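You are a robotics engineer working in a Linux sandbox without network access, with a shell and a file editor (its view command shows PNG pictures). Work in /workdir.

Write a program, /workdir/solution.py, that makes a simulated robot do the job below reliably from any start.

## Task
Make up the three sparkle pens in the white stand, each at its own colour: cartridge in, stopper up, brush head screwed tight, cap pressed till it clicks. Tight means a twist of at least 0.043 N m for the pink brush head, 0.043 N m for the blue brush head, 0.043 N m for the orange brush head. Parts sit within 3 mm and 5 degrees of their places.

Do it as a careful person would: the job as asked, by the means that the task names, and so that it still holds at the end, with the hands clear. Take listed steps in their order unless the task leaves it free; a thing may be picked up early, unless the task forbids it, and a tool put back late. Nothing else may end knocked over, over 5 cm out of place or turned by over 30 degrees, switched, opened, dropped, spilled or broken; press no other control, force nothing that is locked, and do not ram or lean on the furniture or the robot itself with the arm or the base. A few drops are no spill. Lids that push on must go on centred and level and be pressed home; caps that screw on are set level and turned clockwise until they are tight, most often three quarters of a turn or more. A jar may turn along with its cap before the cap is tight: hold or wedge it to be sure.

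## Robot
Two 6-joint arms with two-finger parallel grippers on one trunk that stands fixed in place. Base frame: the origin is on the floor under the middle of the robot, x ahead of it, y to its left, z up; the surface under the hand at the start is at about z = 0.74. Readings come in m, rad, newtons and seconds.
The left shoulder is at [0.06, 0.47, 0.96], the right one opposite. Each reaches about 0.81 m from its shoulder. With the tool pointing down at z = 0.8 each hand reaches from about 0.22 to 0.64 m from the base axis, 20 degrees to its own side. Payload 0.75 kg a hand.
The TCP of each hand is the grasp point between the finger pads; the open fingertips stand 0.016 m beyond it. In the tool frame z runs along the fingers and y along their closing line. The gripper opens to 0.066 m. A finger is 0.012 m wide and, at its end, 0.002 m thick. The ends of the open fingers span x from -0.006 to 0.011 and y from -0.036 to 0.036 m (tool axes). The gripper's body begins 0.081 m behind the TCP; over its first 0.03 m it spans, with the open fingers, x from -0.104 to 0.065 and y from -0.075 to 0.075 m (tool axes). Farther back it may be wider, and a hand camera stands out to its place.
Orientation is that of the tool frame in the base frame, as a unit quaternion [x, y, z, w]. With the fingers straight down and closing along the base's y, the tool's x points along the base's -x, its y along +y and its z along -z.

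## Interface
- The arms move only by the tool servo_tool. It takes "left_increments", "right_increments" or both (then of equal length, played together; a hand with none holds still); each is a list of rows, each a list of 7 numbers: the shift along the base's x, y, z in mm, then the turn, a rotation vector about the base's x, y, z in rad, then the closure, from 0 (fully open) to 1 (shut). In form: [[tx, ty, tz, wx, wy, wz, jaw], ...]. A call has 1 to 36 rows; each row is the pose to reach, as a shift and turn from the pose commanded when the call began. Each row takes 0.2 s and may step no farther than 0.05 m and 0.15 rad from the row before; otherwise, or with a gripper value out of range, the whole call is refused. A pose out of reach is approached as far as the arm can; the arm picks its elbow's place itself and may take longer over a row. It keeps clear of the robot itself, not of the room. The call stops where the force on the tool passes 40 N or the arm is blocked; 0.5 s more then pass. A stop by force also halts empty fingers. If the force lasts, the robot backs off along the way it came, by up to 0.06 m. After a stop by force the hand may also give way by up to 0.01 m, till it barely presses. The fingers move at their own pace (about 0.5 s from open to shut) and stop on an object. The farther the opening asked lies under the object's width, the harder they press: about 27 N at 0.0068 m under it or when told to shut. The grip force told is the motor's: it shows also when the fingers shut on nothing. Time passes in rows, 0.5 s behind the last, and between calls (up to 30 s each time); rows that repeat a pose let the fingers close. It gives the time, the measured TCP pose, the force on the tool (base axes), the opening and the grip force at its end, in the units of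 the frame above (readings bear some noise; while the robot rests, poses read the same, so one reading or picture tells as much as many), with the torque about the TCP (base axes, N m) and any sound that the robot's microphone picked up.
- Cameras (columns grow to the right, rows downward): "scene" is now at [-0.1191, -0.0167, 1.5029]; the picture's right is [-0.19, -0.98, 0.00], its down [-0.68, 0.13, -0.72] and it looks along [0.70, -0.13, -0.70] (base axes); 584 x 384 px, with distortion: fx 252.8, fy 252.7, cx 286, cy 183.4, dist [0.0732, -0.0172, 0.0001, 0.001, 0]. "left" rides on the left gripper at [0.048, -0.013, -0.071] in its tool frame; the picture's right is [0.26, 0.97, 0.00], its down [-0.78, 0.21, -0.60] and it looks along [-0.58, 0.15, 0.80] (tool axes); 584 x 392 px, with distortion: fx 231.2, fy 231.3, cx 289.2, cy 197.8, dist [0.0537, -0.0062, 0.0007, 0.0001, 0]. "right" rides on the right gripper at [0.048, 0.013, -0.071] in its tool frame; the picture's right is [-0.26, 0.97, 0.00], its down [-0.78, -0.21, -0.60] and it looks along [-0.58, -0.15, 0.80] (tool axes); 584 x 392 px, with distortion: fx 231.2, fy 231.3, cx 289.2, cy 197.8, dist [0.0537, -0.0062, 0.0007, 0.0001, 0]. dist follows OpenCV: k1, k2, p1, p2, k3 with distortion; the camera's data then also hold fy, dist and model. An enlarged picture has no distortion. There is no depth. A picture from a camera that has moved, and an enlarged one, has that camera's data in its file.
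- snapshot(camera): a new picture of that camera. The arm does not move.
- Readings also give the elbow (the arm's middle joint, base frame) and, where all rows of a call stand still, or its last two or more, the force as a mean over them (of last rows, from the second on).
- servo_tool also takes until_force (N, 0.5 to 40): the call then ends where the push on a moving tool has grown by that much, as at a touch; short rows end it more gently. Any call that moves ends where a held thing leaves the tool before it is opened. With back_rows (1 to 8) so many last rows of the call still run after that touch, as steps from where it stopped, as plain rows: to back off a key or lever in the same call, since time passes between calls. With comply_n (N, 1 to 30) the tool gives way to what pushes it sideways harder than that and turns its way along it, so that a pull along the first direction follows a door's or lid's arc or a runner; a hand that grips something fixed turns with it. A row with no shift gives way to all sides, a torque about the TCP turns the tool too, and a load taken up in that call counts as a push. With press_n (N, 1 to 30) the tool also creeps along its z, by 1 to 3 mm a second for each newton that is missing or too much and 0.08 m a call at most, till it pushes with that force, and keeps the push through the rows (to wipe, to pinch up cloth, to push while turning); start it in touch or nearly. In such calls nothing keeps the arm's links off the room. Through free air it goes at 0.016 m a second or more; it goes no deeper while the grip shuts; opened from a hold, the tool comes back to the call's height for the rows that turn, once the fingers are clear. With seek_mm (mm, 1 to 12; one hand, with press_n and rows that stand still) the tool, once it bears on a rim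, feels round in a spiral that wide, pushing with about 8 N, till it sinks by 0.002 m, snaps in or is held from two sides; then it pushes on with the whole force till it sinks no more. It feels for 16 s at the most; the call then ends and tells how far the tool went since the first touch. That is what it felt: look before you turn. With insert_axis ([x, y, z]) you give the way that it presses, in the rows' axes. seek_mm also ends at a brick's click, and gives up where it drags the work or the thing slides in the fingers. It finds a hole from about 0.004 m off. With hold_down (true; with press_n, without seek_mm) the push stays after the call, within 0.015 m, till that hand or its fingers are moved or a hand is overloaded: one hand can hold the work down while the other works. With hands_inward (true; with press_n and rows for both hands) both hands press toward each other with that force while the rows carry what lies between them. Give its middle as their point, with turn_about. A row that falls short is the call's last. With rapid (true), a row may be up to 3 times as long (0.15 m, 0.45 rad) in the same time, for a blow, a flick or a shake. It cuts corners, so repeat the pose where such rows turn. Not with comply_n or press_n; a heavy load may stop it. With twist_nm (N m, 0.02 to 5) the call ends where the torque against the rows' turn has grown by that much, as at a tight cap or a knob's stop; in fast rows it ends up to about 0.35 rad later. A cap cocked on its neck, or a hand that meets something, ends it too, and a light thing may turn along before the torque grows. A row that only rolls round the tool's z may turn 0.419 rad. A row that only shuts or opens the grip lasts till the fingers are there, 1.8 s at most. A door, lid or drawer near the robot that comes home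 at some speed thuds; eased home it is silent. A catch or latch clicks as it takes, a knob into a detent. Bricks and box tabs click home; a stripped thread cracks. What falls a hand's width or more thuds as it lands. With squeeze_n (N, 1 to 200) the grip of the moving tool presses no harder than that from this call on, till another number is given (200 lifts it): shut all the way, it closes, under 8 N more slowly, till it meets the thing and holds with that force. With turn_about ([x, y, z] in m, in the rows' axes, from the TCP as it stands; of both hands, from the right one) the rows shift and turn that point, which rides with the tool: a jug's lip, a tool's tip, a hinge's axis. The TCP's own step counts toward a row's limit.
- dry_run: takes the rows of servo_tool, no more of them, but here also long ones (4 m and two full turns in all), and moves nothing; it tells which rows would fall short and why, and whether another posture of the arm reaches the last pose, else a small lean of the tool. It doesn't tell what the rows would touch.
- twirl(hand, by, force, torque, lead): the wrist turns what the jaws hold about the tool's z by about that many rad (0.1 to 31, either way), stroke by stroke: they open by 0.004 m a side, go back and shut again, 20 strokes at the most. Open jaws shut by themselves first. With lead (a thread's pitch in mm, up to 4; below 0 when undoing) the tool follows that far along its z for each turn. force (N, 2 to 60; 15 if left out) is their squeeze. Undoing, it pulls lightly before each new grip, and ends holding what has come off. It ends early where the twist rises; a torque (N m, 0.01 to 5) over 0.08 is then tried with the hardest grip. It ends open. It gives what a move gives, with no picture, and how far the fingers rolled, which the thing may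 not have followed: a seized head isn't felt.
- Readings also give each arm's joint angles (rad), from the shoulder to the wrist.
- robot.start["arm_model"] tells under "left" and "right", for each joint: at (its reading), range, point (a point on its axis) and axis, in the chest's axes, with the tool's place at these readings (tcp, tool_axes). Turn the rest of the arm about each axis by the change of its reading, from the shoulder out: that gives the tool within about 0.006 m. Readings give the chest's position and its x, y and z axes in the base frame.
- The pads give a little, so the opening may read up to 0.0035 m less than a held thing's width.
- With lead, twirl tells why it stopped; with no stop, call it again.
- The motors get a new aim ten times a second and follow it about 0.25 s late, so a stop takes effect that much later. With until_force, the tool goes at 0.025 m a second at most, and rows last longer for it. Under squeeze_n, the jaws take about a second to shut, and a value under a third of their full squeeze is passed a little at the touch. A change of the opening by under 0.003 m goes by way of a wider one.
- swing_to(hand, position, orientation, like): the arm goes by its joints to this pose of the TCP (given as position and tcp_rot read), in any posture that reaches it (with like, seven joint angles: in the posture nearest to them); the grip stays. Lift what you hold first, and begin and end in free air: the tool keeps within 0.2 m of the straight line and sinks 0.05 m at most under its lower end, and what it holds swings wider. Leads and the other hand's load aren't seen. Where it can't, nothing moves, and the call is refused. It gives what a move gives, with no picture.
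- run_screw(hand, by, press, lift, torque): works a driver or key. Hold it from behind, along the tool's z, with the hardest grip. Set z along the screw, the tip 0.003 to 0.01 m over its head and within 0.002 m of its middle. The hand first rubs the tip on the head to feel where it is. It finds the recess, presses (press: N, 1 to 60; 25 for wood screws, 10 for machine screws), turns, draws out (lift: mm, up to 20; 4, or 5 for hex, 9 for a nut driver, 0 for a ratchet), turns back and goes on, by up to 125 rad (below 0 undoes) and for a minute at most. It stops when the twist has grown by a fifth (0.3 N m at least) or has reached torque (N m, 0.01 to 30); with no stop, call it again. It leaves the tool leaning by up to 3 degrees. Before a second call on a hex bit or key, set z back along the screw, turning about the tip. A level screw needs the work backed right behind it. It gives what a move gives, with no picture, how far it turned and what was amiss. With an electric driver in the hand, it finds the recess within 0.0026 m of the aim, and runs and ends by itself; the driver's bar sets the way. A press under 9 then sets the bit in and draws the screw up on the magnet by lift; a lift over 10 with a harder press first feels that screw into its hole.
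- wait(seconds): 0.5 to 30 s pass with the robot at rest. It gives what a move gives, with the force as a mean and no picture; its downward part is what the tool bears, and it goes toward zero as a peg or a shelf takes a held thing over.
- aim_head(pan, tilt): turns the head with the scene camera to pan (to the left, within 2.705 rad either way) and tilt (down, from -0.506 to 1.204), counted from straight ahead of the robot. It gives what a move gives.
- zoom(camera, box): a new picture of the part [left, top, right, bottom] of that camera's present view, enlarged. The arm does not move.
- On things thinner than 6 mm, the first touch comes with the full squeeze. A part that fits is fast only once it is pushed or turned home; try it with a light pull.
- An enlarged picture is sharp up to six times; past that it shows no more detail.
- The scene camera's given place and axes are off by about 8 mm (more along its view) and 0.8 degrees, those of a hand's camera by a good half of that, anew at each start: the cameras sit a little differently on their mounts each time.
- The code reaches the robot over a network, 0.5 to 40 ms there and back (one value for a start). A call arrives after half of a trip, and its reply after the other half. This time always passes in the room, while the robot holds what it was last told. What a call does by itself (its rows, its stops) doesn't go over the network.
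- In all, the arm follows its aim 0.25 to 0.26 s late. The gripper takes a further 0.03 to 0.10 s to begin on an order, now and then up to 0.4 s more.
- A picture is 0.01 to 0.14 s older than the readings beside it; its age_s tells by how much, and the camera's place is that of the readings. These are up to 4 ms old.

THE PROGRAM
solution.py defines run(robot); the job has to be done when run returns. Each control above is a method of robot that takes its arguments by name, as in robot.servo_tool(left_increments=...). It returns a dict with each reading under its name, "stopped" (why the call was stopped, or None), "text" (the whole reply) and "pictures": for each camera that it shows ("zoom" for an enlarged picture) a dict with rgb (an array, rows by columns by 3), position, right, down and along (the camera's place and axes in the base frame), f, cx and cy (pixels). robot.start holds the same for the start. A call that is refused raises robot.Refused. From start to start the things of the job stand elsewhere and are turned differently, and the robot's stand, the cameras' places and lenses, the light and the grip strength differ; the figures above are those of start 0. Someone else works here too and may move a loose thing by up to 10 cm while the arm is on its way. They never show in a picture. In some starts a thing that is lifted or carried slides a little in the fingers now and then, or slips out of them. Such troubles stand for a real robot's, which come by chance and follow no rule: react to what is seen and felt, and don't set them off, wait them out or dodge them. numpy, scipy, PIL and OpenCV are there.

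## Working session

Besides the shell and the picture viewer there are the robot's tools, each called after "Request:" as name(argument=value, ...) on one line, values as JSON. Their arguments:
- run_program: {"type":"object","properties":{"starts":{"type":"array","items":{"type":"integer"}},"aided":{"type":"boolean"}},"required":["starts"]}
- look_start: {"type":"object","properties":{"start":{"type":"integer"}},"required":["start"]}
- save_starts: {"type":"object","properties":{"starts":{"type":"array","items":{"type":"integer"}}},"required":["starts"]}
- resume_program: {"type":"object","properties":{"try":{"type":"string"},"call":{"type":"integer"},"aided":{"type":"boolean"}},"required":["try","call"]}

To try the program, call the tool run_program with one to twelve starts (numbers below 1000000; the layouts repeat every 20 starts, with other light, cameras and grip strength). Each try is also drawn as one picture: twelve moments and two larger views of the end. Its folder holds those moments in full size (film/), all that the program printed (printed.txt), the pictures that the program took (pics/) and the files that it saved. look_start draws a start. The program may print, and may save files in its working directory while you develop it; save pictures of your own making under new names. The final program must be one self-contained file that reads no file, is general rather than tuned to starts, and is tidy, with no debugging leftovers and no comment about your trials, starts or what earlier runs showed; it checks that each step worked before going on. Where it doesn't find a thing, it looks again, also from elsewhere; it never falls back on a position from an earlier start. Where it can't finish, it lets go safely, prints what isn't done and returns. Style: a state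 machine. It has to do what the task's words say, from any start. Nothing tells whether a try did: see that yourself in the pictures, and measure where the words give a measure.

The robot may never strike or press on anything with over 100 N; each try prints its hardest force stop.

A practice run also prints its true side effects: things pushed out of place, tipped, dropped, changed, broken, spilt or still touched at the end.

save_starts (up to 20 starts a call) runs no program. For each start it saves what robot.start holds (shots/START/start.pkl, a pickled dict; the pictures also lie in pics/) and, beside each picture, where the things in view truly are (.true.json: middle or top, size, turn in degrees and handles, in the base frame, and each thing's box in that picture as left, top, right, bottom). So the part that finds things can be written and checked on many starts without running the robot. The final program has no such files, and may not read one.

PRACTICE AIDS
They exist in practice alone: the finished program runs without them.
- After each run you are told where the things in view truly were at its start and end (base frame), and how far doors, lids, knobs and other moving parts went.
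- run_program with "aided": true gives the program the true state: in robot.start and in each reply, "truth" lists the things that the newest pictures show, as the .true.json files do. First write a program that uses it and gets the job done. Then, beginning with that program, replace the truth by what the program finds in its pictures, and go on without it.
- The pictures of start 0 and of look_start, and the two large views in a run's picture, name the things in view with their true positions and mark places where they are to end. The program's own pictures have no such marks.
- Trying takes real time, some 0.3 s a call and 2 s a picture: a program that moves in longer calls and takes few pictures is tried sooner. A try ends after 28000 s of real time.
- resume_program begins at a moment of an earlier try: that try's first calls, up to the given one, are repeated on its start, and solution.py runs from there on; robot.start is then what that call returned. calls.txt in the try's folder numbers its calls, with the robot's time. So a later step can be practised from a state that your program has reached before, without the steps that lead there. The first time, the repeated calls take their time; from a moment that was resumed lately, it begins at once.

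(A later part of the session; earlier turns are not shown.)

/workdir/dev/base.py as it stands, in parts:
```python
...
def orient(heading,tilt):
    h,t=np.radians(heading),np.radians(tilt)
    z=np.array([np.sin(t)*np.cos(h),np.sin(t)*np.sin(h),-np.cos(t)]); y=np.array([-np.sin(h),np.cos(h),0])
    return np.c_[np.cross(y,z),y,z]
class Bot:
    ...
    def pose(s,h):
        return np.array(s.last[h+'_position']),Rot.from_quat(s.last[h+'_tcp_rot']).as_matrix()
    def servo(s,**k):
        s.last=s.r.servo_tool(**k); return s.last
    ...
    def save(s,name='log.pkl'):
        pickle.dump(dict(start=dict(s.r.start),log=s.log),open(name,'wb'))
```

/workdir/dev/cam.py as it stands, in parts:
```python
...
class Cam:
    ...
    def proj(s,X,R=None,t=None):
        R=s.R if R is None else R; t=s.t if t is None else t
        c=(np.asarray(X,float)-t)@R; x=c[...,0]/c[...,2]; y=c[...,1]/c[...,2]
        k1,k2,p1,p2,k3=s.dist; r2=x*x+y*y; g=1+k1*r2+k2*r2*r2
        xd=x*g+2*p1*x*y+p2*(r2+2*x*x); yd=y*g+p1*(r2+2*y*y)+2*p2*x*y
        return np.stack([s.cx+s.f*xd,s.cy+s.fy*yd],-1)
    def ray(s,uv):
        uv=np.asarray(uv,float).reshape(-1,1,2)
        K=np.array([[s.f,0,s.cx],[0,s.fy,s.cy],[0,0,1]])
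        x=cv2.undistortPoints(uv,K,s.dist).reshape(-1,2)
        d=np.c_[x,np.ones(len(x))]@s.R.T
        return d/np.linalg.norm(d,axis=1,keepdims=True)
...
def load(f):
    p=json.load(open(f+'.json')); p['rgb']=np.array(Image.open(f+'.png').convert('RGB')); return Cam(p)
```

View /workdir/v/a.png

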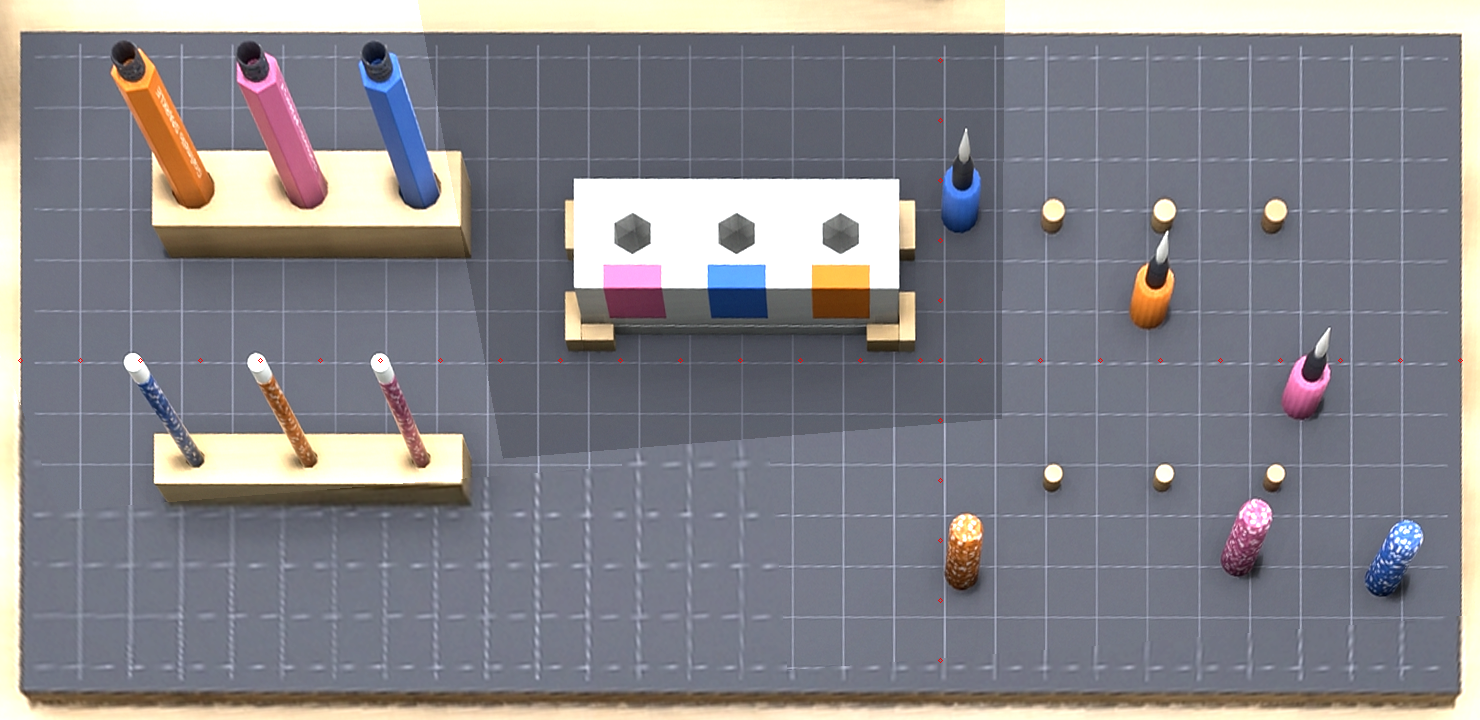

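```bash
cd /workdir; cat > dev/grid.py <<'E'
from cam import *
PITCH=0.0254
def ridges(rgb,sigma=1.1):
    g=np.log(rgb.astype(np.float32).mean(2)+12)
    s=cv2.GaussianBlur(g,(0,0),sigma)
    gy,gx=np.gradient(s); gxy,gxx=np.gradient(gx); gyy=np.gradient(gy,axis=0)
    m=(gxx+gyy)/2; d=np.sqrt(((gxx-gyy)/2)**2+gxy**2); lo=m-d; hi=m+d
    k=[cv2.GaussianBlur(a*(lo<0),(0,0),2.0) for a in (gxx-gyy,2*gxy)]
    a=0.5*np.arctan2(k[1],k[0])+np.pi/2; nx,ny=np.cos(a),np.sin(a)
    curv=gxx*nx*nx+2*gxy*nx*ny+gyy*ny*ny
    t=-(gx*nx+gy*ny)/np.minimum(curv,-1e-9)
    bg=cv2.medianBlur(rgb,9).astype(np.float32); v=bg.mean(2)
    board=((bg.max(2)-bg.min(2))<0.38*v+4)&(v<135)&(v>25)
    rng=cv2.dilate(s,np.ones((7,7)))-cv2.erode(s,np.ones((7,7)))
    board=cv2.erode(board.astype(np.uint8),np.ones((5,5)))>0
    ok=board&(curv<-0.004)&(np.abs(t)<0.6)&(np.abs(hi)<0.6*-lo)&(rng<0.55)
    ok[:3]=ok[-3:]=0; ok[:,:3]=ok[:,-3:]=0
    y,x=np.nonzero(ok)
    return np.c_[x+t[ok]*nx[ok],y+t[ok]*ny[ok]],np.c_[-ny[ok],nx[ok]],-curv[ok]
def gridfit(c,centre,span=0.016,verbose=False):
    P,T,S=ridges(c.rgb)
    d=c.ray(P); n=np.cross(d,c.ray(P+T)); n/=np.linalg.norm(n,axis=1,keepdims=True)
    X=c.t+d*((centre[2]-c.t[2])/d[:,2])[:,None]-centre
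    ok=(d[:,2]<-0.25)&(np.abs(X[:,0])<0.2)&(np.abs(X[:,1])<0.4)
    P,d,n=P[ok],d[ok],n[ok]
    R=np.eye(3)
    for sc in (0.15,0.1,0.07,0.05,0.04,0.03,0.03):
        m=n@R.T; ax=(np.abs(m[:,1])<np.abs(m[:,0])).astype(int); e=np.eye(3)[ax]
        r=(m*e).sum(1); J=np.cross(m,e); w=1/(1+(r/sc)**2)**2
        R=Rot.from_rotvec(-np.linalg.solve(J.T@(J*w[:,None])+0.3*np.eye(3),J.T@(w*r))).as_matrix()@R
    ok=np.abs(r)<0.12; d,P=d[ok],P[ok]; k=1-ax[ok]; I=np.arange(len(k))
    best=None
    for a in np.arange(-2,2.1,0.5):
      for b in np.arange(-2,2.1,0.5):
        R1=Rot.from_rotvec(np.radians([a,b,0])).as_matrix()@R
        D=d@R1.T; q=-D[I,k]/D[:,2]; dz=np.arange(-0.025,0.025,0.001)
        ph=np.exp(2j*np.pi*((c.t-centre)[k]+q*(c.t[2]+dz[:,None]-centre[2]))/PITCH)
        z=np.stack([ph[:,k==0].sum(1),ph[:,k==1].sum(1)],1); sc=np.abs(z).sum(1); j=sc.argmax()
        if best is None or sc[j]>best[0]: best=(sc[j],R1,np.r_[-np.angle(z[j])*PITCH/2/np.pi,dz[j]])
    _,R,dt=best; t=c.t+dt
    for sc in (3,2,1.5,1,0.7,0.5,0.5,0.5):
        D=d@R.T; X=t+D*((centre[2]-t[2])/D[:,2])[:,None]
        line=np.round((X-centre)[I,k]/PITCH)*PITCH+centre[k]
        A=np.zeros((len(k),3)); A[I,k]=line-t[k]; A[:,2]=centre[2]-t[2]
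        e=np.eye(3)[1-k]; N=np.cross(e,A); L=np.linalg.norm(N,axis=1,keepdims=True); N/=L
        r=(N*D).sum(1)*c.f
        J=np.c_[-np.cross(D,e)/L,np.cross(D,N)]*c.f
        w=1/(1+(r/sc)**2)**2
        H=J.T@(J*w[:,None]); x=-np.linalg.solve(H+np.diag([1e3]*3+[10]*3),J.T@(w*r))
        t=t+x[:3]; R=Rot.from_rotvec(x[3:]).as_matrix()@R
    return R@c.R,t,dict(n=len(k),inl=int((np.abs(r)<1).sum()),rms=np.sqrt((w*r*r).sum()/w.sum()),sd=np.sqrt(np.diag(np.linalg.inv(H)))*0.3,P=P,r=r)
def drawboard(c,centre,R,t,scale=2):
    im=cv2.resize(c.rgb,None,fx=scale,fy=scale,interpolation=cv2.INTER_CUBIC)
    def pts(X,col):
        X=np.array(X); X=X[((X-t)@R[:,2])>0.4*np.linalg.norm(X-t,axis=1)]
        if len(X):
            for p in c.proj(X,R,t): cv2.circle(im,tuple(((p+.5)*scale).astype(int)),2,col,1)
    pts([centre+[i*PITCH,j*PITCH,0] for i in range(-6,7) for j in range(-13,14)],(255,255,0))
    pts([centre+[0.04+i*0.026,j*0.078,0.03] for i in(-1,1) for j in(-1,1)]+[centre+[0.04,j*0.05,0.03] for j in (-1,0,1)]+[centre+[0.07,j,0.09] for j in (0.155,0.21,0.265)]+[centre+[-0.06,j,0.082] for j in (0.155,0.21,0.265)],(255,0,0))
    return im
E
cat > t2.py <<'E'
import sys; sys.path.insert(0,'dev')
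from grid import *
np.set_printoptions(suppress=True,precision=1,linewidth=200)
L=pickle.load(open('runs/004_start0/log.pkl','rb')); centre=np.array([0.45,0.07,0.752]); ims=[]; out=[]
for i,rec in enumerate(L['log']):
    h=rec['tag']; c=Cam(rec['pics'][h])
    try: R,t,info=gridfit(c,centre)
    except Exception as e: print(i,e); continue
    w=Rot.from_matrix(R@c.R.T).as_rotvec(); Rt=Rot.from_quat(rec[h+'_tcp_rot']).as_matrix()
    print(i,h,info['n'],info['inl'],round(info['rms'],2),'dt',(t-c.t)*1000,'w',np.degrees(w),'wtool',np.degrees(Rt.T@w),'sd',info['sd'][:3]*1000,np.degrees(info['sd'][3:])*10)
    ims.append(drawboard(c,centre,R,t,1)); out.append((i,R,t,info['inl']/info['n']))
pickle.dump(out,open('v/fit4.pkl','wb'))
Image.fromarray(np.vstack([np.hstack([ims[j] for j in js]) for js in ([0,2,5],[9,13,15],[19,23,28])])).save('v/a.png')
E
python3 t2.py
```

```text
0 left 3203 2959 0.17 dt [4.7 8.2 2.7] w [-0.1  2.4 -1. ] wtool [0.1 2.4 0.9] sd [0.1 0.1 0.1] [0.2 0.2 0.1]
1 left 4243 3974 0.17 dt [9.  7.8 2.5] w [ 0.7  2.2 -1.2] wtool [0.8 2.2 1.2] sd [0.1 0.  0.1] [0.1 0.2 0.1]
2 left 4406 4117 0.15 dt [9.2 7.8 2.6] w [ 0.3  2.3 -1.3] wtool [1.2 2.  1.3] sd [0.1 0.  0. ] [0.1 0.1 0. ]
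3 left 4655 4481 0.15 dt [ 7.2 10.3  2.9] w [ 0.5  2.7 -1.4] wtool [-0.4  2.6  1.4] sd [0.1 0.  0. ] [0.1 0.2 0. ]
4 left 4228 4090 0.14 dt [8.7 4.5 1.3] w [-0.1  2.1 -1.3] wtool [2.1 0.3 1.3] sd [0.1 0.  0. ] [0.1 0.1 0. ]
5 left 3388 3229 0.14 dt [9.7 7.9 1.5] w [ 1.   1.7 -0.5] wtool [0.6 1.9 0.3] sd [0.1 0.  0. ] [0.1 0.1 0.1]
6 left 3037 2742 0.14 dt [ 8.5 11.   1.3] w [1.8 2.  0.2] wtool [-1.3  2.2  0.5] sd [0.1 0.  0.1] [0.1 0.2 0.1]
7 left 2868 2754 0.15 dt [8.9 3.1 1.7] w [-0.4  1.2 -1.2] wtool [ 1.7 -0.2  0.5] sd [0.1 0.1 0.1] [0.1 0.1 0.1]
8 left 3410 3243 0.15 dt [9.6 7.5 1.6] w [ 1.   1.6 -0.5] wtool [0.6 1.8 0.2] sd [0.1 0.  0. ] [0.1 0.1 0.1]
9 left 2399 2393 0.12 dt [10.9  8.2  1.4] w [1.5 1.2 0. ] wtool [-0.1  2.   0. ] sd [0.1 0.1 0.1] [0.1 0.2 0.1]
10 left 1778 1762 0.13 dt [-13.6  11.9   1.4] w [2.1 1.4 0.8] wtool [-1.6  2.   0.3] sd [0.1 0.1 0.1] [0.1 0.3 0.1]
11 left 2426 2420 0.11 dt [9.4 3.2 2.7] w [-0.3  0.8 -1. ] wtool [ 1.3 -0.2  0.3] sd [0.1 0.1 0.1] [0.1 0.1 0.1]
12 left 2554 2544 0.12 dt [10.8  8.2  1.2] w [1.4 1.3 0. ] wtool [ 0.1  1.9 -0. ] sd [0.1 0.1 0.1] [0.1 0.2 0.1]
13 left 3381 3135 0.16 dt [10.4  7.9  1.7] w [ 1.6  1.2 -0.4] wtool [0.1 2.  0.4] sd [0.1 0.  0.1] [0.1 0.2 0.1]
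14 left 4289 4056 0.16 dt [ 9.9 11.3  1.7] w [ 2.1  1.8 -0.1] wtool [-1.6  2.1  0.8] sd [0. 0. 0.] [0.1 0.1 0.1]
15 left 2092 1671 0.16 dt [7.  8.  0.7] w [ 0.7  1.7 -0.2] wtool [0.  1.9 0.1] sd [0.1 0.1 0.1] [0.1 0.3 0.1]
16 left 2693 2584 0.16 dt [9.2 2.1 2.2] w [-1.1  0.7 -1.1] wtool [ 1.5 -0.6  0.4] sd [0.1 0.1 0.1] [0.1 0.2 0.1]
17 left 2916 2242 0.17 dt [  6.3 -17.2   1.5] w [ 1.   1.9 -0.5] wtool [-0.1  2.1  0.6] sd [0.1 0.1 0.1] [0.1 0.2 0.1]
18 right 2141 2019 0.12 dt [23.3  5.2 -0.9] w [ 0.5 -0.7 -6.4] wtool [-0.5 -0.6  6.4] sd [0.1 0.1 0.1] [0.2 0.3 0.1]
19 right 3653 3481 0.17 dt [-5.6  3.1 -1.5] w [ 0.8 -0.5 -6.3] wtool [-0.4 -0.9  6.3] sd [0.1 0.1 0. ] [0.1 0.1 0.1]
20 right 4607 4405 0.16 dt [-5.5  2.9 -1.4] w [ 0.9 -0.5 -6.3] wtool [-0.4 -1.   6.2] sd [0.1 0.1 0. ] [0.1 0.1 0. ]
21 right 3704 3559 0.17 dt [-1.6  4.3 -0.9] w [ 0.6 -0.4 -6.2] wtool [-0.5 -0.3  6.2] sd [0.1 0.1 0. ] [0.1 0.2 0.1]
22 right 4708 4552 0.17 dt [-7.  -0.6 -1.9] w [ 1.2 -0.2 -6.3] wtool [ 0.  -1.4  6.3] sd [0.1 0.  0. ] [0.1 0.2 0. ]
23 right 4555 4436 0.15 dt [-4.6  3.2 -1.2] w [ 2.7  1.2 -6. ] wtool [-0.1 -1.   6.6] sd [0.1 0.  0. ] [0.1 0.1 0.1]
24 right 2815 2692 0.15 dt [-2.4  4.6 -1.5] w [ 3.2  0.  -5.7] wtool [-0.4 -0.4  6.5] sd [0.1 0.1 0.1] [0.1 0.2 0.1]
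25 right 3507 3415 0.15 dt [-5.6 -0.3 -1.2] w [ 1.6  2.2 -6.2] wtool [ 0.4 -1.4  6.6] sd [0.1 0.  0. ] [0.1 0.1 0.1]
26 right 4561 4437 0.15 dt [-5.   3.3 -1.6] w [ 2.9  1.1 -6. ] wtool [-0.1 -1.1  6.6] sd [0.1 0.  0. ] [0.1 0.1 0.1]
27 right 2240 2094 0.13 dt [-4.   2.5 -0.9] w [ 3.6  2.6 -5.2] wtool [ 0.  -1.   6.7] sd [0.1 0.1 0.1] [0.1 0.2 0.1]
28 right 1544 1501 0.14 dt [-2.5  4.2 -0.3] w [ 4.3  1.3 -4.8] wtool [-0.3 -0.3  6.5] sd [0.1 0.1 0.1] [0.1 0.4 0.2]
29 right 2335 2308 0.13 dt [-4.7 -0.  -1. ] w [ 1.8  3.6 -5.5] wtool [ 0.6 -1.3  6.7] sd [0.1 0.1 0.1] [0.1 0.1 0.1]
30 right 2289 2128 0.12 dt [-4.5  3.  -0.8] w [ 3.6  2.5 -5.2] wtool [ 0.  -1.1  6.7] sd [0.1 0.1 0.1] [0.1 0.2 0.1]
31 right 3753 3471 0.15 dt [-5.5  2.9 -0.9] w [ 2.3  1.4 -6. ] wtool [-0.3 -0.8  6.5] sd [0. 0. 0.] [0.1 0.1 0.1]
32 right 4785 4257 0.15 dt [-2.6  4.4 -1.2] w [ 2.5  0.1 -5.9] wtool [-0.3 -0.3  6.4] sd [0. 0. 0.] [0.1 0.1 0.1]
33 right 1441 1428 0.12 dt [-2.9  4.5 -0.4] w [ 3.3  0.3 -5.9] wtool [ 0.1 -1.   6.7] sd [0.2 0.1 0.2] [0.2 0.4 0.2]
34 right 3481 3343 0.13 dt [-5.3  1.5 -1.3] w [ 2.3  1.8 -6.1] wtool [ 0.7 -1.2  6.6] sd [0.1 0.  0.1] [0.1 0.1 0.1]
35 right 2593 2290 0.18 dt [ -4.3 -21.1  -1.5] w [ 1.7 -0.3 -6.3] wtool [-0.4 -0.8  6.4] sd [0.1 0.1 0.1] [0.2 0.2 0.1]
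```

View /workdir/v/a.png

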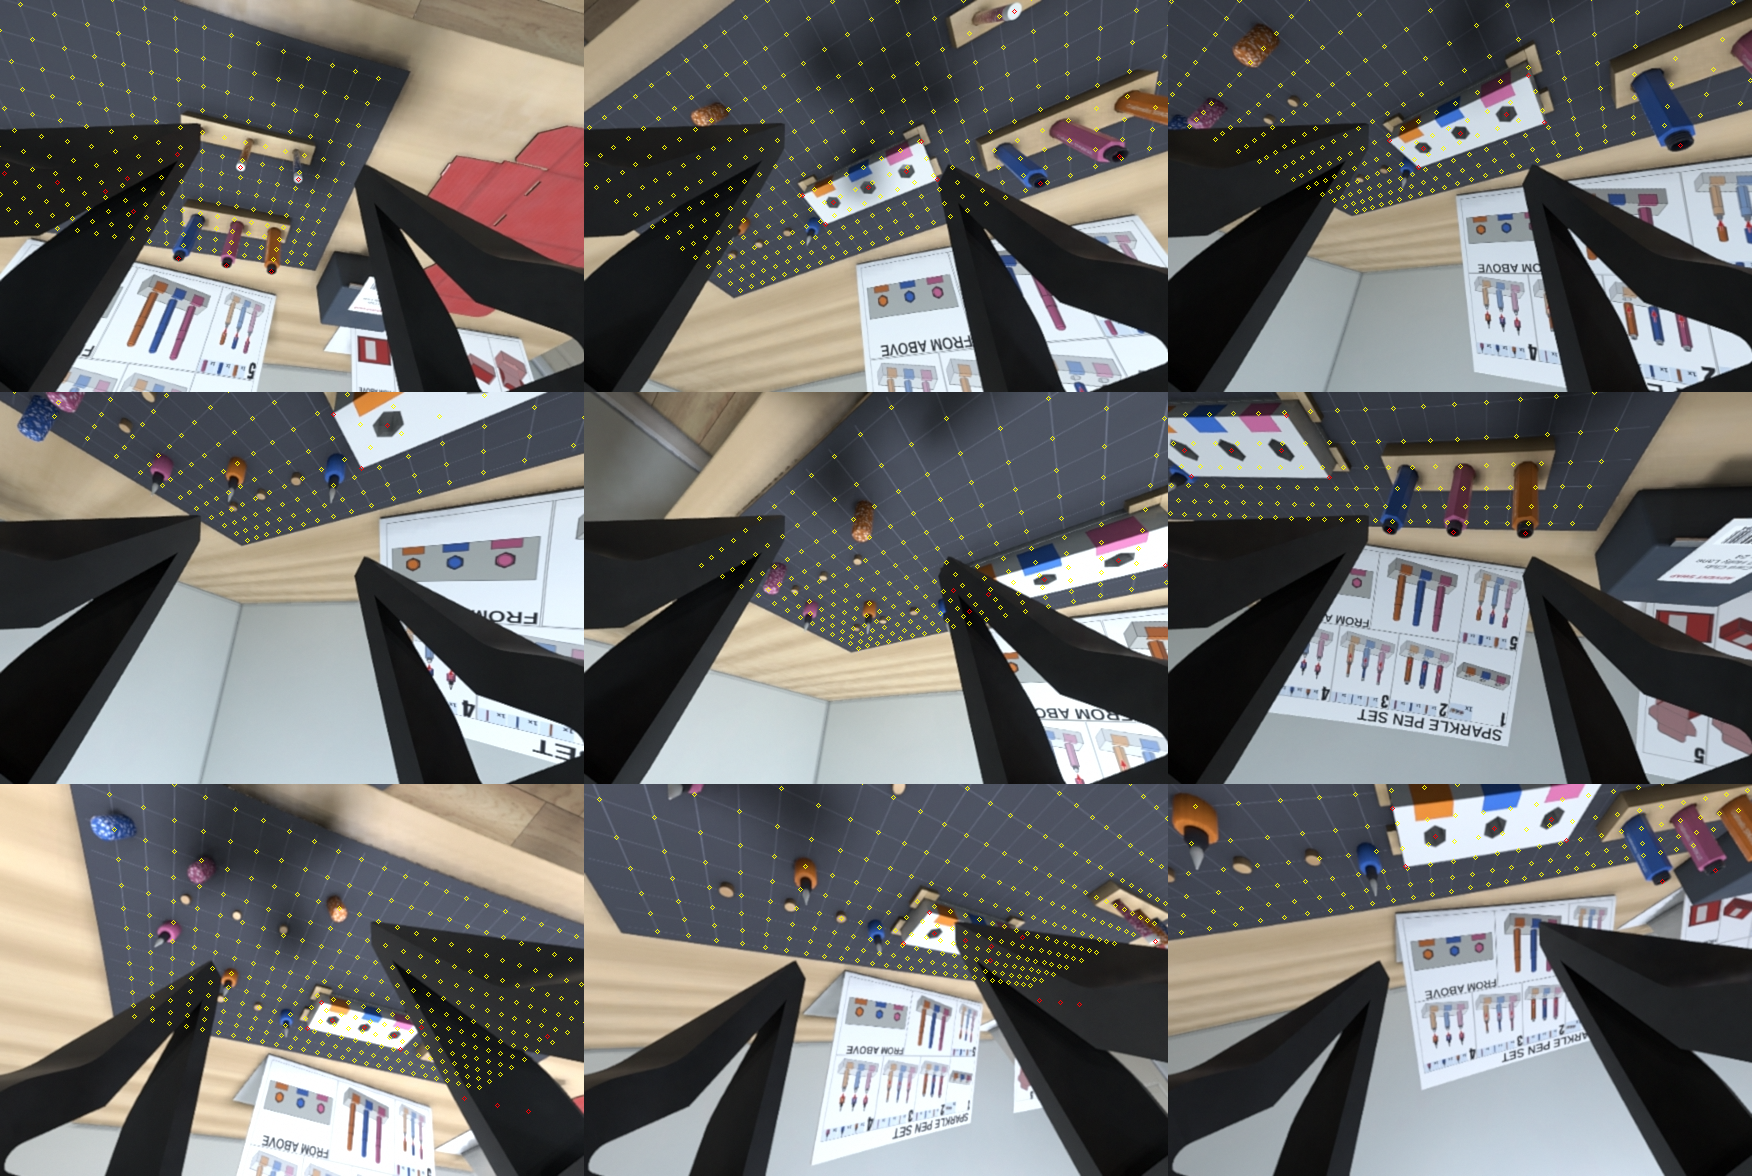

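```bash
cd /workdir; cat > t3.py <<'E'
import sys; sys.path.insert(0,'dev')
from grid import *
np.set_printoptions(suppress=True,precision=2,linewidth=200)
L=pickle.load(open('runs/004_start0/log.pkl','rb')); F=pickle.load(open('v/fit4.pkl','rb'))
J=[0,1,3,4,5,6]
def fk(m,q):
    R=np.eye(3); t=np.array([0,0,0.96]); ax=[]; pt=[]
    for j in J:
        a=np.array(m['axis'][j]); a/=np.linalg.norm(a); p=np.array(m['point'][j]); ax.append(R@a); pt.append(R@p+t)
        Q=Rot.from_rotvec(a*(q[j]-m['at'][j])).as_matrix(); t=t+R@(p-Q@p); R=R@Q
    return R@np.array(m['tcp'])+t,R@np.array(m['tool_axes']).T,np.array(ax),np.array(pt)
for h in('left','right'):
    m=L['start']['arm_model'][h]; D=[]
    for i,R,t,_ in F:
        rec=L['log'][i]
        if rec['tag']!=h: continue
        c=Cam(rec['pics'][h]); dt=t-c.t
        if abs(dt[0])>0.013 or abs(dt[1])>0.013: dt[:2]-=np.round((dt[:2]-([.008,.007] if h=='left' else [-.004,.003]))/PITCH)*PITCH
        p,Rt,ax,pt=fk(m,rec[h+'_joint angles'])
        D.append((c,R,c.t+dt,ax,pt,Rt,p,np.array(rec[h+'_joint angles'])[J]))
        if i%18<3: print('fk err',(p-rec[h+'_position'])*1000,'cam in tool',Rt.T@(c.t-rec[h+'_position'])*1000)
    def res(x,mode):
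        out=[]
        for c,R,t,ax,pt,Rt,p,q in D:
            dq=x[:6].copy()
            if mode>=1:
                cm=[(pt[1]+pt[2])/2,(pt[2]+pt[4])/2,(pt[4]+p)/2]; ms=[1.0,0.9,0.8]
                tau=np.array([sum(np.cross(cm[k]-pt[j],[0,0,-9.8*ms[k]])@ax[j] for k in range(3) if k>=[0,0,1,2,2,2][j]) for j in range(6)])
                dq=dq+x[12:18]*tau
            Rc=c.R@Rot.from_rotvec(x[9:12]).as_matrix(); tc=c.t+Rt@x[6:9]
            for j in range(5,-1,-1):
                Q=Rot.from_rotvec(ax[j]*dq[j]).as_matrix(); Rc=Q@Rc; tc=pt[j]+Q@(tc-pt[j])
            out.append(np.r_[(tc-t)*1000,np.degrees(Rot.from_matrix(Rc@R.T).as_rotvec())*3])
        return np.r_[np.ravel(out),x[:6]*1,x[6:9]*30,x[9:12]*10,x[12:]*1]
    for mode in(0,1):
        r=least_squares(res,np.zeros(18),args=(mode,)); e=r.fun[:6*len(D)].reshape(-1,6)
        print(h,mode,'dq',np.degrees(r.x[:6]),'cam',r.x[6:9]*1000,np.degrees(r.x[9:12]),'sag',np.degrees(r.x[12:]),'rms',e.std(0)/[1,1,1,3,3,3])
    print(e/[1,1,1,3,3,3])
E
python3 t3.py
```

```text
fk err [-0.23  0.07 -0.32] cam in tool [ 48.51 -13.48 -69.21]
fk err [-0.16 -0.11 -0.21] cam in tool [ 47.92 -14.02 -69.98]
fk err [ 0.12  0.58 -0.38] cam in tool [ 48.23 -13.63 -69.45]
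left 0 dq [-1.13  0.29 -0.6   1.67  2.04 -2.21] cam [-3.63  5.08  0.38] [ 0.03 -0.11  0.37] sag [0. 0. 0. 0. 0. 0.] rms [0.84 0.87 0.53 0.16 0.15 0.1 ]
left 1 dq [-1.12  0.89 -2.44  1.68  2.05 -2.13] cam [-3.5   5.22  0.09] [ 0.06 -0.15  0.44] sag [-0.   -0.08  0.51 -0.36 -0.33 -1.84] rms [0.71 0.92 0.25 0.15 0.18 0.08]
[[-0.82  0.02 -0.42 -0.17  0.13  0.09]
 [ 0.3  -0.86 -0.1  -0.21  0.15  0.12]
 [-0.44  0.22 -0.2  -0.16  0.1   0.1 ]
 [-1.24  1.23 -0.15 -0.32 -0.14  0.18]
 [ 0.   -1.04  0.01  0.14  0.2   0.07]
 [-0.49 -0.61 -0.19  0.07 -0.17  0.05]
 [-0.71  0.38 -0.09  0.03 -0.16  0.04]
 [-0.09 -1.22  0.31  0.14  0.01 -0.01]
 [-0.26 -0.32 -0.21  0.09 -0.11  0.05]
 [ 0.63  0.34 -0.46  0.09 -0.3  -0.01]
 [-0.38  0.72 -0.22  0.24 -0.34  0.12]
 [ 0.8  -0.14  0.12  0.09 -0.07 -0.17]
 [ 0.79  0.34 -0.08  0.2  -0.32 -0.01]
 [ 1.27 -1.84  0.07 -0.01  0.02  0.04]
 [ 0.   -0.82  0.17 -0.15 -0.12  0.1 ]
 [-1.15  1.53  0.29  0.05  0.05 -0.02]
 [-1.25  0.89  0.27  0.08 -0.03 -0.02]
 [ 0.02 -1.52  0.52  0.03  0.34  0.09]]
fk err [ 0.18 -0.04  0.7 ] cam in tool [ 47.77  13.34 -69.96]
fk err [0.47 0.13 0.7 ] cam in tool [ 47.37  13.16 -70.04]
fk err [ 0.2   0.51 -0.18] cam in tool [ 47.17  13.04 -69.79]
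right 0 dq [-0.15 -0.35  0.48  0.69 -0.62  6.19] cam [ 3.11 -0.32  1.36] [-0.69  0.03 -0.26] sag [0. 0. 0. 0. 0. 0.] rms [0.39 0.33 0.49 0.05 0.05 0.03]
right 1 dq [-0.15 -0.61  0.7   0.69 -0.59  6.13] cam [ 2.97 -0.2   1.49] [-0.69  0.   -0.22] sag [-0.    0.03 -0.05  0.16 -0.15  0.32] rms [0.38 0.3  0.4  0.07 0.06 0.04]
[[-0.54  0.14 -0.37  0.03 -0.06  0.03]
 [ 0.55 -0.17  0.48  0.    0.09  0.04]
 [ 0.47  0.12  0.4  -0.01  0.02  0.02]
 [-0.18  0.8   0.15 -0.06 -0.1  -0.02]
 [ 0.89  0.1   0.58 -0.02  0.05  0.05]
 [-0.21 -0.21  0.06  0.06 -0.04 -0.02]
 [-0.05 -0.05  0.21 -0.01  0.02 -0.04]
 [-0.24  0.31  0.1  -0.12 -0.06 -0.03]
 [ 0.17 -0.33  0.29 -0.01  0.03  0.02]
 [-0.19  0.32  0.06  0.02 -0.06 -0.  ]
 [-0.19  0.21 -1.08 -0.   -0.04 -0.04]
 [-0.27  0.22  0.21 -0.11 -0.03 -0.  ]
 [ 0.17 -0.17 -0.17 -0.01 -0.01 -0.01]
 [ 0.57 -0.48 -0.19  0.03 -0.03 -0.04]
 [ 0.38  0.03  0.07 -0.04  0.12 -0.04]
 [-0.28  0.24 -0.75  0.2  -0.12  0.06]
 [-0.39  0.56 -0.01 -0.02 -0.03  0.03]
 [ 0.17 -0.1  -0.09  0.03  0.03 -0.07]]
```

```bash
cd /workdir; cat > dev/kin.py <<'E'
JS=[0,1,3,4,5,6]
class Kin:
    def __init__(s,m,chest):
        s.ax=np.array(m['axis'])[JS]; s.ax/=np.linalg.norm(s.ax,axis=1,keepdims=True); s.pt=np.array(m['point'])[JS]+chest
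        s.at=np.array(m['at'])[JS]; s.tcp=np.array(m['tcp'])+chest; u,_,vt=np.linalg.svd(np.array(m['tool_axes']).T); s.R=u@vt
    def fk(s,q,jac=False):
        R=np.eye(3); t=np.zeros(3); A=[]; P=[]
        for a,p,d in zip(s.ax,s.pt,q-s.at):
            A.append(R@a); P.append(R@p+t); Q=cv2.Rodrigues(a*d)[0]; t=t+R@(p-Q@p); R=R@Q
        p=R@s.tcp+t; R=R@s.R
        if jac: return p,R,np.r_[np.cross(A,p-np.array(P)).T,np.array(A).T]
        return p,R
    def ik(s,p,R,q):
        q=np.array(q,float)
        for _ in range(40):
            p0,R0,J=s.fk(q,True); e=np.r_[p-p0,cv2.Rodrigues(R@R0.T)[0].ravel()]
            d=np.linalg.solve(J.T@J+1e-6*np.eye(6),J.T@e); q+=d*min(1,0.3/(np.abs(d).max()+1e-12))
            if np.abs(e).max()<1e-6: break
        return q
E
cat > dev/e2.py <<'E'
np.set_printoptions(suppress=True,precision=1,linewidth=220)
def run(robot):
    b=Bot(robot); LOG=[]
    for h,sg in(('left',1),('right',-1)):
        K=Kin(robot.start['arm_model'][h],np.array([0,0,0.96])); C=list(b.pose(h))
        def rd():
            return K.ik(*b.pose(h),np.array(b.last[h+'_joint angles'])[JS])
        def send(poses,tag=''):
            rows=[[*map(float,(p-C[0])*1000),*map(float,Rot.from_matrix(R@C[1].T).as_rotvec()),0] for p,R in poses]
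            b.servo(**{h+'_increments':rows}); C[:]=poses[-1]; rec(tag)
        def rec(tag):
            q=rd(); qc=K.ik(*C,q); LOG.append((h,tag,b.last['clock'],qc,q,np.array(b.last[h+'_joint angles'])[JS],C[0],b.pose(h)[0],np.r_[b.last[h+'_force'],b.last[h+'_torque']]))
        def line(p,R,n):
            w=Rot.from_matrix(R@C[1].T).as_rotvec()
            send([(C[0]+(p-C[0])*k/n,Rot.from_rotvec(w*k/n).as_matrix()@C[1]) for k in range(1,n+1)],'line')
        line(np.array([0.45,sg*0.12,0.93]),orient(-45*sg,40),12)
        for k in range(6):
            b.last=robot.wait(seconds=[0.5,0.5,1,2,4,8][k]); rec('wait')
        q0=K.ik(*C,rd())
        for a in list(range(2,31,2))+list(range(28,-31,-2))+list(range(-28,1,2)):
            send([K.fk(q0+a*0.001*np.array([1,1,1,2,2,2]))],'sweep')
        for k in range(3):
            send([tuple(C)]*3,'hold')
        for k in range(4):
            b.last=robot.wait(seconds=[0.5,1,2,4][k]); rec('wait')
        line(np.array([0.33,sg*0.45,1.05]),orient(0,0),14)
    pickle.dump(LOG,open('log.pkl','wb'))
E
cat dev/base.py dev/kin.py dev/e2.py > solution.py
```

```text
(no output)
```

Request:
run_program(starts=[2])

```text
start 2: the program ran to its end; ended at 163 s after 150 calls; force stops 0; side effects: none; picture: runs/005_start2/film.png
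truly, at the start (base frame, m): pink pen barrel middle [0.52, 0.23, 0.797], turned -90.0 degrees; pink ink cartridge middle [0.39, 0.175, 0.793], turned -90.0 degrees; blue pen barrel middle [0.52, 0.175, 0.797], turned -76.0 degrees; blue ink cartridge middle [0.39, 0.285, 0.793], turned -90.0 degrees; orange pen barrel middle [0.52, 0.285, 0.797], turned -110.0 degrees; orange ink cartridge middle [0.39, 0.23, 0.793], turned -90.0 degrees; pink brush head middle [0.49, -0.23, 0.776], turned -117.0 degrees; pink brush cap middle [0.293, -0.209, 0.77], turned 95.0 degrees; blue brush head middle [0.52, -0.135, 0.776], turned -90.0 degrees; blue brush cap middle [0.382, -0.336, 0.77], turned -38.0 degrees; orange brush head middle [0.529, -0.172, 0.776], turned -13.0 degrees; orange brush cap middle [0.438, -0.138, 0.77], turned -19.0 degrees; black project board middle [0.45, 0.02, 0.756], turned -90.0 degrees; pen stand middle [0.49, 0.02, 0.767], turned -90.0 degrees
truly, at the end (base frame, m): pink pen barrel middle [0.52, 0.23, 0.797], turned -90.0 degrees; pink ink cartridge middle [0.39, 0.175, 0.793], turned -90.0 degrees; blue pen barrel middle [0.52, 0.175, 0.797], turned -76.0 degrees; blue ink cartridge middle [0.39, 0.285, 0.793], turned -90.0 degrees; orange pen barrel middle [0.52, 0.285, 0.797], turned -110.0 degrees; orange ink cartridge middle [0.39, 0.23, 0.793], turned -90.0 degrees; pink brush head middle [0.49, -0.23, 0.776], turned -117.0 degrees; pink brush cap middle [0.293, -0.209, 0.77], turned 95.0 degrees; blue brush head middle [0.52, -0.135, 0.776], turned -90.0 degrees; blue brush cap middle [0.382, -0.336, 0.77], turned -38.0 degrees; orange brush head middle [0.529, -0.172, 0.776], turned -13.0 degrees; orange brush cap middle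 [0.438, -0.138, 0.77], turned -19.0 degrees; red mailer right inner wall middle [0.41, 0.522, 0.741], turned to 0.0 degrees (shut 90.0, open 0.0); red mailer right wall top middle [0.41, 0.554, 0.741], turned to 0.0 degrees (shut 90.0, open 0.0); address label middle [0.576, 0.46, 0.815], turned -90.0 degrees; red mailer right front ear middle [0.325, 0.595, 0.741], turned to -0.0 degrees (shut 90.0, open 0.0)
truly, parts that move: red mailer right inner wall turns from 90 (shut) to 0 (open) degrees: 0 at the start, 0 to 0 on the way, 0 at the end; red mailer right wall top turns from 90 (shut) to 0 (open) degrees: 0 at the start, 0 to 0 on the way, 0 at the end; red mailer right front ear turns from 90 (shut) to 0 (open) degrees: -0 at the start, -0 to -0 on the way, -0 at the end
```

```bash
cd /workdir; python3 -c "import matplotlib; print(matplotlib.__version__)"; cat > t4.py <<'E'
import pickle,numpy as np,sys
np.set_printoptions(suppress=True,precision=1,linewidth=220,floatmode='fixed')
L=pickle.load(open(sys.argv[1],'rb'))
for h in('left',):
    R=[r for r in L if r[0]==h]; q0=R[0][3]
    for i,r in enumerate(R):
        if r[1]=='sweep' and i%2: continue
        print(r[1],r[2],'cmd',(r[3]-q0)*1000,'q',(r[4]-q0)*1000,'lag',(r[3]-r[4])*1000,'dp',(r[7]-r[6])*1000)
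E
python3 t4.py runs/005_start2/log.pkl
```

```text
line 3.0 cmd [0.0 0.0 0.0 0.0 0.0 0.0] q [ -2.9  -8.8  -0.9  58.0  23.6 -56.4] lag [  2.9   8.8   0.9 -58.0 -23.6  56.4] dp [-4.2 -0.7  2.6]
wait 4.0 cmd [-0.0  0.0 -0.0  0.0  0.0 -0.0] q [ -1.0  -8.2   0.5  55.9  15.6 -56.4] lag [  1.0   8.2  -0.5 -55.9 -15.6  56.4] dp [-4.0 -1.6  2.7]
wait 5.0 cmd [-0.0  0.0 -0.0  0.0  0.0 -0.0] q [ -1.2  -8.3   1.8  56.8  14.5 -57.6] lag [  1.2   8.3  -1.8 -56.8 -14.4  57.6] dp [-4.1 -1.4  2.4]
wait 6.5 cmd [-0.0  0.0 -0.0  0.0  0.0 -0.0] q [ -1.9  -7.2   1.7  58.5  13.6 -59.7] lag [  1.9   7.2  -1.7 -58.5 -13.6  59.7] dp [-3.8 -1.3  2.0]
wait 9.0 cmd [-0.0  0.0 -0.0  0.0  0.0 -0.0] q [ -2.8  -6.5   1.7  61.3  14.9 -62.7] lag [  2.8   6.5  -1.7 -61.2 -14.9  62.7] dp [-3.8 -1.0  1.5]
wait 13.5 cmd [ 0.0  0.0 -0.0 -0.0  0.0  0.0] q [ -4.8  -6.0   2.3  66.0  16.0 -68.5] lag [  4.8   6.0  -2.3 -66.0 -16.0  68.5] dp [-3.6 -0.3  0.9]
wait 22.0 cmd [-0.0  0.0 -0.0  0.0  0.0 -0.0] q [ -4.6  -4.3   3.8  61.0  13.7 -63.9] lag [  4.6   4.3  -3.8 -61.0 -13.7  63.9] dp [-3.5  0.1 -0.3]
sweep 23.4 cmd [4.0 4.0 4.0 8.0 8.0 8.0] q [ -5.4  -4.9   7.4  94.4  17.2 -80.0] lag [  9.4   8.9  -3.4 -86.4  -9.2  88.0] dp [-2.1 -0.1  3.2]
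sweep 24.8 cmd [ 8.0  8.0  8.0 16.0 16.0 16.0] q [ -5.8  -0.2  11.5  96.8  23.4 -66.3] lag [ 13.8   8.2  -3.5 -80.8  -7.4  82.3] dp [-0.1  1.7  3.0]
sweep 26.4 cmd [12.0 12.0 12.0 24.0 24.0 24.0] q [ -2.2   4.7  13.1  77.6  37.2 -36.2] lag [ 14.2   7.3  -1.1 -53.6 -13.2  60.2] dp [0.8 3.2 2.5]
sweep 27.8 cmd [16.0 16.0 16.0 32.0 32.0 32.0] q [  2.4   9.6  17.0  82.2  34.4 -28.5] lag [ 13.6   6.4  -1.0 -50.2  -2.4  60.5] dp [2.2 2.3 3.3]
sweep 29.2 cmd [20.0 20.0 20.0 40.0 40.0 40.0] q [  7.7  16.2  17.8  84.5  49.5 -14.2] lag [ 12.3   3.8   2.2 -44.5  -9.5  54.2] dp [1.6 2.0 2.2]
sweep 30.6 cmd [24.0 24.0 24.0 48.0 48.0 48.0] q [10.6 18.1 23.9 96.7 57.1 -7.9] lag [ 13.4   5.9   0.1 -48.7  -9.1  55.9] dp [1.5 2.3 2.7]
sweep 32.1 cmd [28.0 28.0 28.0 56.0 56.0 56.0] q [ 13.8  22.5  27.9 101.4  61.2  -0.3] lag [ 14.2   5.5   0.1 -45.4  -5.2  56.3] dp [2.4 2.5 2.9]
sweep 33.5 cmd [28.0 28.0 28.0 56.0 56.0 56.0] q [ 16.5  24.2  31.3 109.6  61.6   7.6] lag [ 11.5   3.8  -3.3 -53.6  -5.6  48.4] dp [0.1 1.8 0.9]
sweep 34.9 cmd [24.0 24.0 24.0 48.0 48.0 48.0] q [ 16.6  24.9  31.3 103.8  57.7  -4.1] lag [  7.4  -0.9  -7.3 -55.8  -9.7  52.1] dp [-3.1  1.6 -3.4]
sweep 36.3 cmd [20.0 20.0 20.0 40.0 40.0 40.0] q [ 16.6  25.3  29.6 112.1  48.6 -31.0] lag [  3.4  -5.3  -9.6 -72.1  -8.6  71.0] dp [-5.8 -0.2 -6.2]
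sweep 37.8 cmd [16.0 16.0 16.0 32.0 32.0 32.0] q [ 15.1  25.2  25.4  82.5  48.8 -19.7] lag [  0.9  -9.2  -9.4 -50.5 -16.8  51.7] dp [-7.0  1.0 -9.4]
sweep 39.2 cmd [12.0 12.0 12.0 24.0 24.0 24.0] q [  7.2  24.6  25.4  95.3  37.1 -48.1] lag [  4.8 -12.6 -13.4 -71.3 -13.1  72.1] dp [ -6.9   1.8 -12.0]
sweep 40.6 cmd [ 8.0  8.0  8.0 16.0 16.0 16.0] q [  6.7  23.8  19.7  73.0  30.4 -45.7] lag [  1.3 -15.8 -11.7 -57.0 -14.4  61.7] dp [ -7.3   1.3 -13.6]
sweep 42.0 cmd [4.0 4.0 4.0 8.0 8.0 8.0] q [  3.8  21.6  12.4  63.7  26.5 -42.6] lag [  0.2 -17.6  -8.4 -55.7 -18.5  50.6] dp [ -7.4   0.6 -13.9]
sweep 43.5 cmd [ 0.0 -0.0  0.0 -0.0 -0.0  0.0] q [  1.3  18.7   6.7  57.5  21.0 -53.2] lag [ -1.3 -18.7  -6.7 -57.5 -21.0  53.2] dp [ -7.8  -0.3 -14.3]
sweep 45.1 cmd [-4.0 -4.0 -4.0 -8.0 -8.0 -8.0] q [ -5.7  13.9   4.2  48.3   9.3 -67.4] lag [  1.7 -17.9  -8.2 -56.3 -17.3  59.4] dp [ -6.4   0.9 -14.2]
sweep 46.5 cmd [ -8.0  -8.0  -8.0 -16.0 -16.0 -16.0] q [-11.7   8.6   4.9  69.5  -4.3 -99.9] lag [  3.7 -16.6 -12.9 -85.5 -11.7  84.0] dp [ -6.9   0.6 -14.5]
sweep 48.0 cmd [-12.0 -12.0 -12.0 -24.0 -24.0 -24.0] q [-13.0   6.1  -1.0  46.0  -8.1 -93.2] lag [  1.0 -18.1 -11.0 -70.0 -15.9  69.2] dp [ -7.3   0.3 -15.4]
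sweep 49.6 cmd [-16.0 -16.0 -16.0 -32.0 -32.0 -32.0] q [-16.6   3.9 -10.4  35.7 -10.6 -99.4] lag [  0.6 -19.9  -5.6 -67.7 -21.4  67.4] dp [ -6.7  -0.4 -15.1]
sweep 51.0 cmd [-20.0 -20.0 -20.0 -40.0 -40.0 -40.0] q [ -23.8    1.2  -16.4   49.2  -16.4 -132.0] lag [  3.8 -21.2  -3.6 -89.2 -23.6  92.0] dp [ -6.0  -0.4 -15.3]
sweep 52.5 cmd [-24.0 -24.0 -24.0 -48.0 -48.0 -48.0] q [ -26.2   -4.7  -16.2   35.2  -30.6 -124.6] lag [  2.2 -19.3  -7.8 -83.2 -17.4  76.6] dp [ -6.3  -0.4 -15.3]
sweep 53.9 cmd [-28.0 -28.0 -28.0 -56.0 -56.0 -56.0] q [ -33.0   -6.8  -21.0   37.0  -37.6 -150.4] lag [  5.0 -21.2  -7.0 -93.0 -18.4  94.4] dp [ -5.4   0.2 -16.2]
sweep 55.3 cmd [-28.0 -28.0 -28.0 -56.0 -56.0 -56.0] q [ -33.6   -8.5  -26.0   27.9  -36.3 -149.0] lag [  5.6 -19.5  -2.0 -83.9 -19.8  93.0] dp [ -3.9   0.1 -13.5]
sweep 56.8 cmd [-24.0 -24.0 -24.0 -48.0 -48.0 -48.0] q [ -34.0   -9.1  -25.0   34.8  -38.8 -138.8] lag [ 10.0 -14.9   1.0 -82.8  -9.2  90.8] dp [-0.5  0.6 -8.3]
sweep 58.2 cmd [-20.0 -20.0 -20.0 -40.0 -40.0 -40.0] q [ -32.8   -8.9  -21.9   33.8  -33.3 -123.0] lag [ 12.8 -11.1   1.9 -73.8  -6.7  83.0] dp [ 1.3  1.8 -5.6]
sweep 59.6 cmd [-16.0 -16.0 -16.0 -32.0 -32.0 -32.0] q [ -31.2   -8.8  -19.6   37.2  -18.1 -112.8] lag [ 15.2  -7.2   3.6 -69.2 -13.9  80.8] dp [ 1.6  3.0 -3.8]
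sweep 61.0 cmd [-12.0 -12.0 -12.0 -24.0 -24.0 -24.0] q [ -26.6   -9.8  -13.0   52.2  -14.3 -109.9] lag [ 14.6  -2.2   1.0 -76.2  -9.7  85.9] dp [ 1.1  2.4 -1.4]
sweep 62.5 cmd [ -8.0  -8.0  -8.0 -16.0 -16.0 -16.0] q [ -25.0   -8.4   -9.0   71.5   -4.3 -104.4] lag [ 17.0   0.4   1.0 -87.6 -11.7  88.4] dp [ 1.2  2.7 -0.1]
sweep 63.9 cmd [-4.0 -4.0 -4.0 -8.0 -8.0 -8.0] q [-18.1  -9.3  -1.0  55.2   1.6 -77.5] lag [ 14.1   5.3  -3.0 -63.2  -9.6  69.5] dp [0.5 3.3 1.0]
sweep 65.3 cmd [ 0.0 -0.0 -0.0 -0.0 -0.0  0.0] q [-16.1  -6.6   2.8  71.7  13.4 -76.1] lag [ 16.1   6.6  -2.8 -71.7 -13.4  76.1] dp [0.4 3.7 1.4]
hold 66.5 cmd [ 0.0  0.0 -0.0 -0.0  0.0  0.0] q [-15.6  -6.3   3.6  71.4  12.3 -75.5] lag [ 15.6   6.3  -3.6 -71.4 -12.3  75.5] dp [0.2 3.6 1.1]
hold 67.6 cmd [ 0.0  0.0 -0.0 -0.0  0.0  0.0] q [-15.6  -6.2   3.7  71.5  12.0 -75.6] lag [ 15.6   6.2  -3.7 -71.5 -12.0  75.6] dp [0.2 3.6 1.0]
hold 68.7 cmd [ 0.0 -0.0  0.0 -0.0 -0.0  0.0] q [-15.9  -5.5   2.1  73.7  15.3 -79.2] lag [ 15.9   5.5  -2.1 -73.7 -15.3  79.2] dp [0.1 3.5 0.9]
wait 69.7 cmd [ 0.0 -0.0  0.0 -0.0 -0.0  0.0] q [-15.4  -5.7   2.5  72.8  15.1 -78.0] lag [ 15.4   5.7  -2.5 -72.9 -15.1  78.1] dp [-0.1  3.4  0.9]
wait 71.2 cmd [ 0.0 -0.0  0.0 -0.0 -0.0  0.0] q [-15.0  -5.5   2.8  72.6  14.4 -77.6] lag [ 15.0   5.5  -2.8 -72.6 -14.4  77.6] dp [-0.2  3.3  0.7]
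wait 73.7 cmd [ 0.0 -0.0 -0.0 -0.0 -0.0  0.0] q [-14.6  -5.2   3.2  72.3  13.7 -77.1] lag [ 14.6   5.2  -3.2 -72.3 -13.7  77.1] dp [-0.3  3.2  0.5]
wait 78.2 cmd [ 0.0 -0.0  0.0 -0.0 -0.0  0.0] q [-12.9  -4.6   2.7  63.7  16.0 -67.3] lag [ 12.9   4.6  -2.7 -63.7 -16.0  67.3] dp [-0.8  3.1  0.0]
line 81.5 cmd [-640.0 -557.0   80.1 -133.0 1171.0  253.9] q [-648.4 -552.2   77.9 -112.0 1182.9  246.5] lag [  8.5  -4.8   2.2 -21.0 -12.0   7.4] dp [-1.6 -1.8 -0.6]Traceback (most recent call last):
  File "<string>", line 1, in <module>
    import matplotlib; print(matplotlib.__version__)
    ^^^^^^^^^^^^^^^^^
ModuleNotFoundError: No module named 'matplotlib'
```

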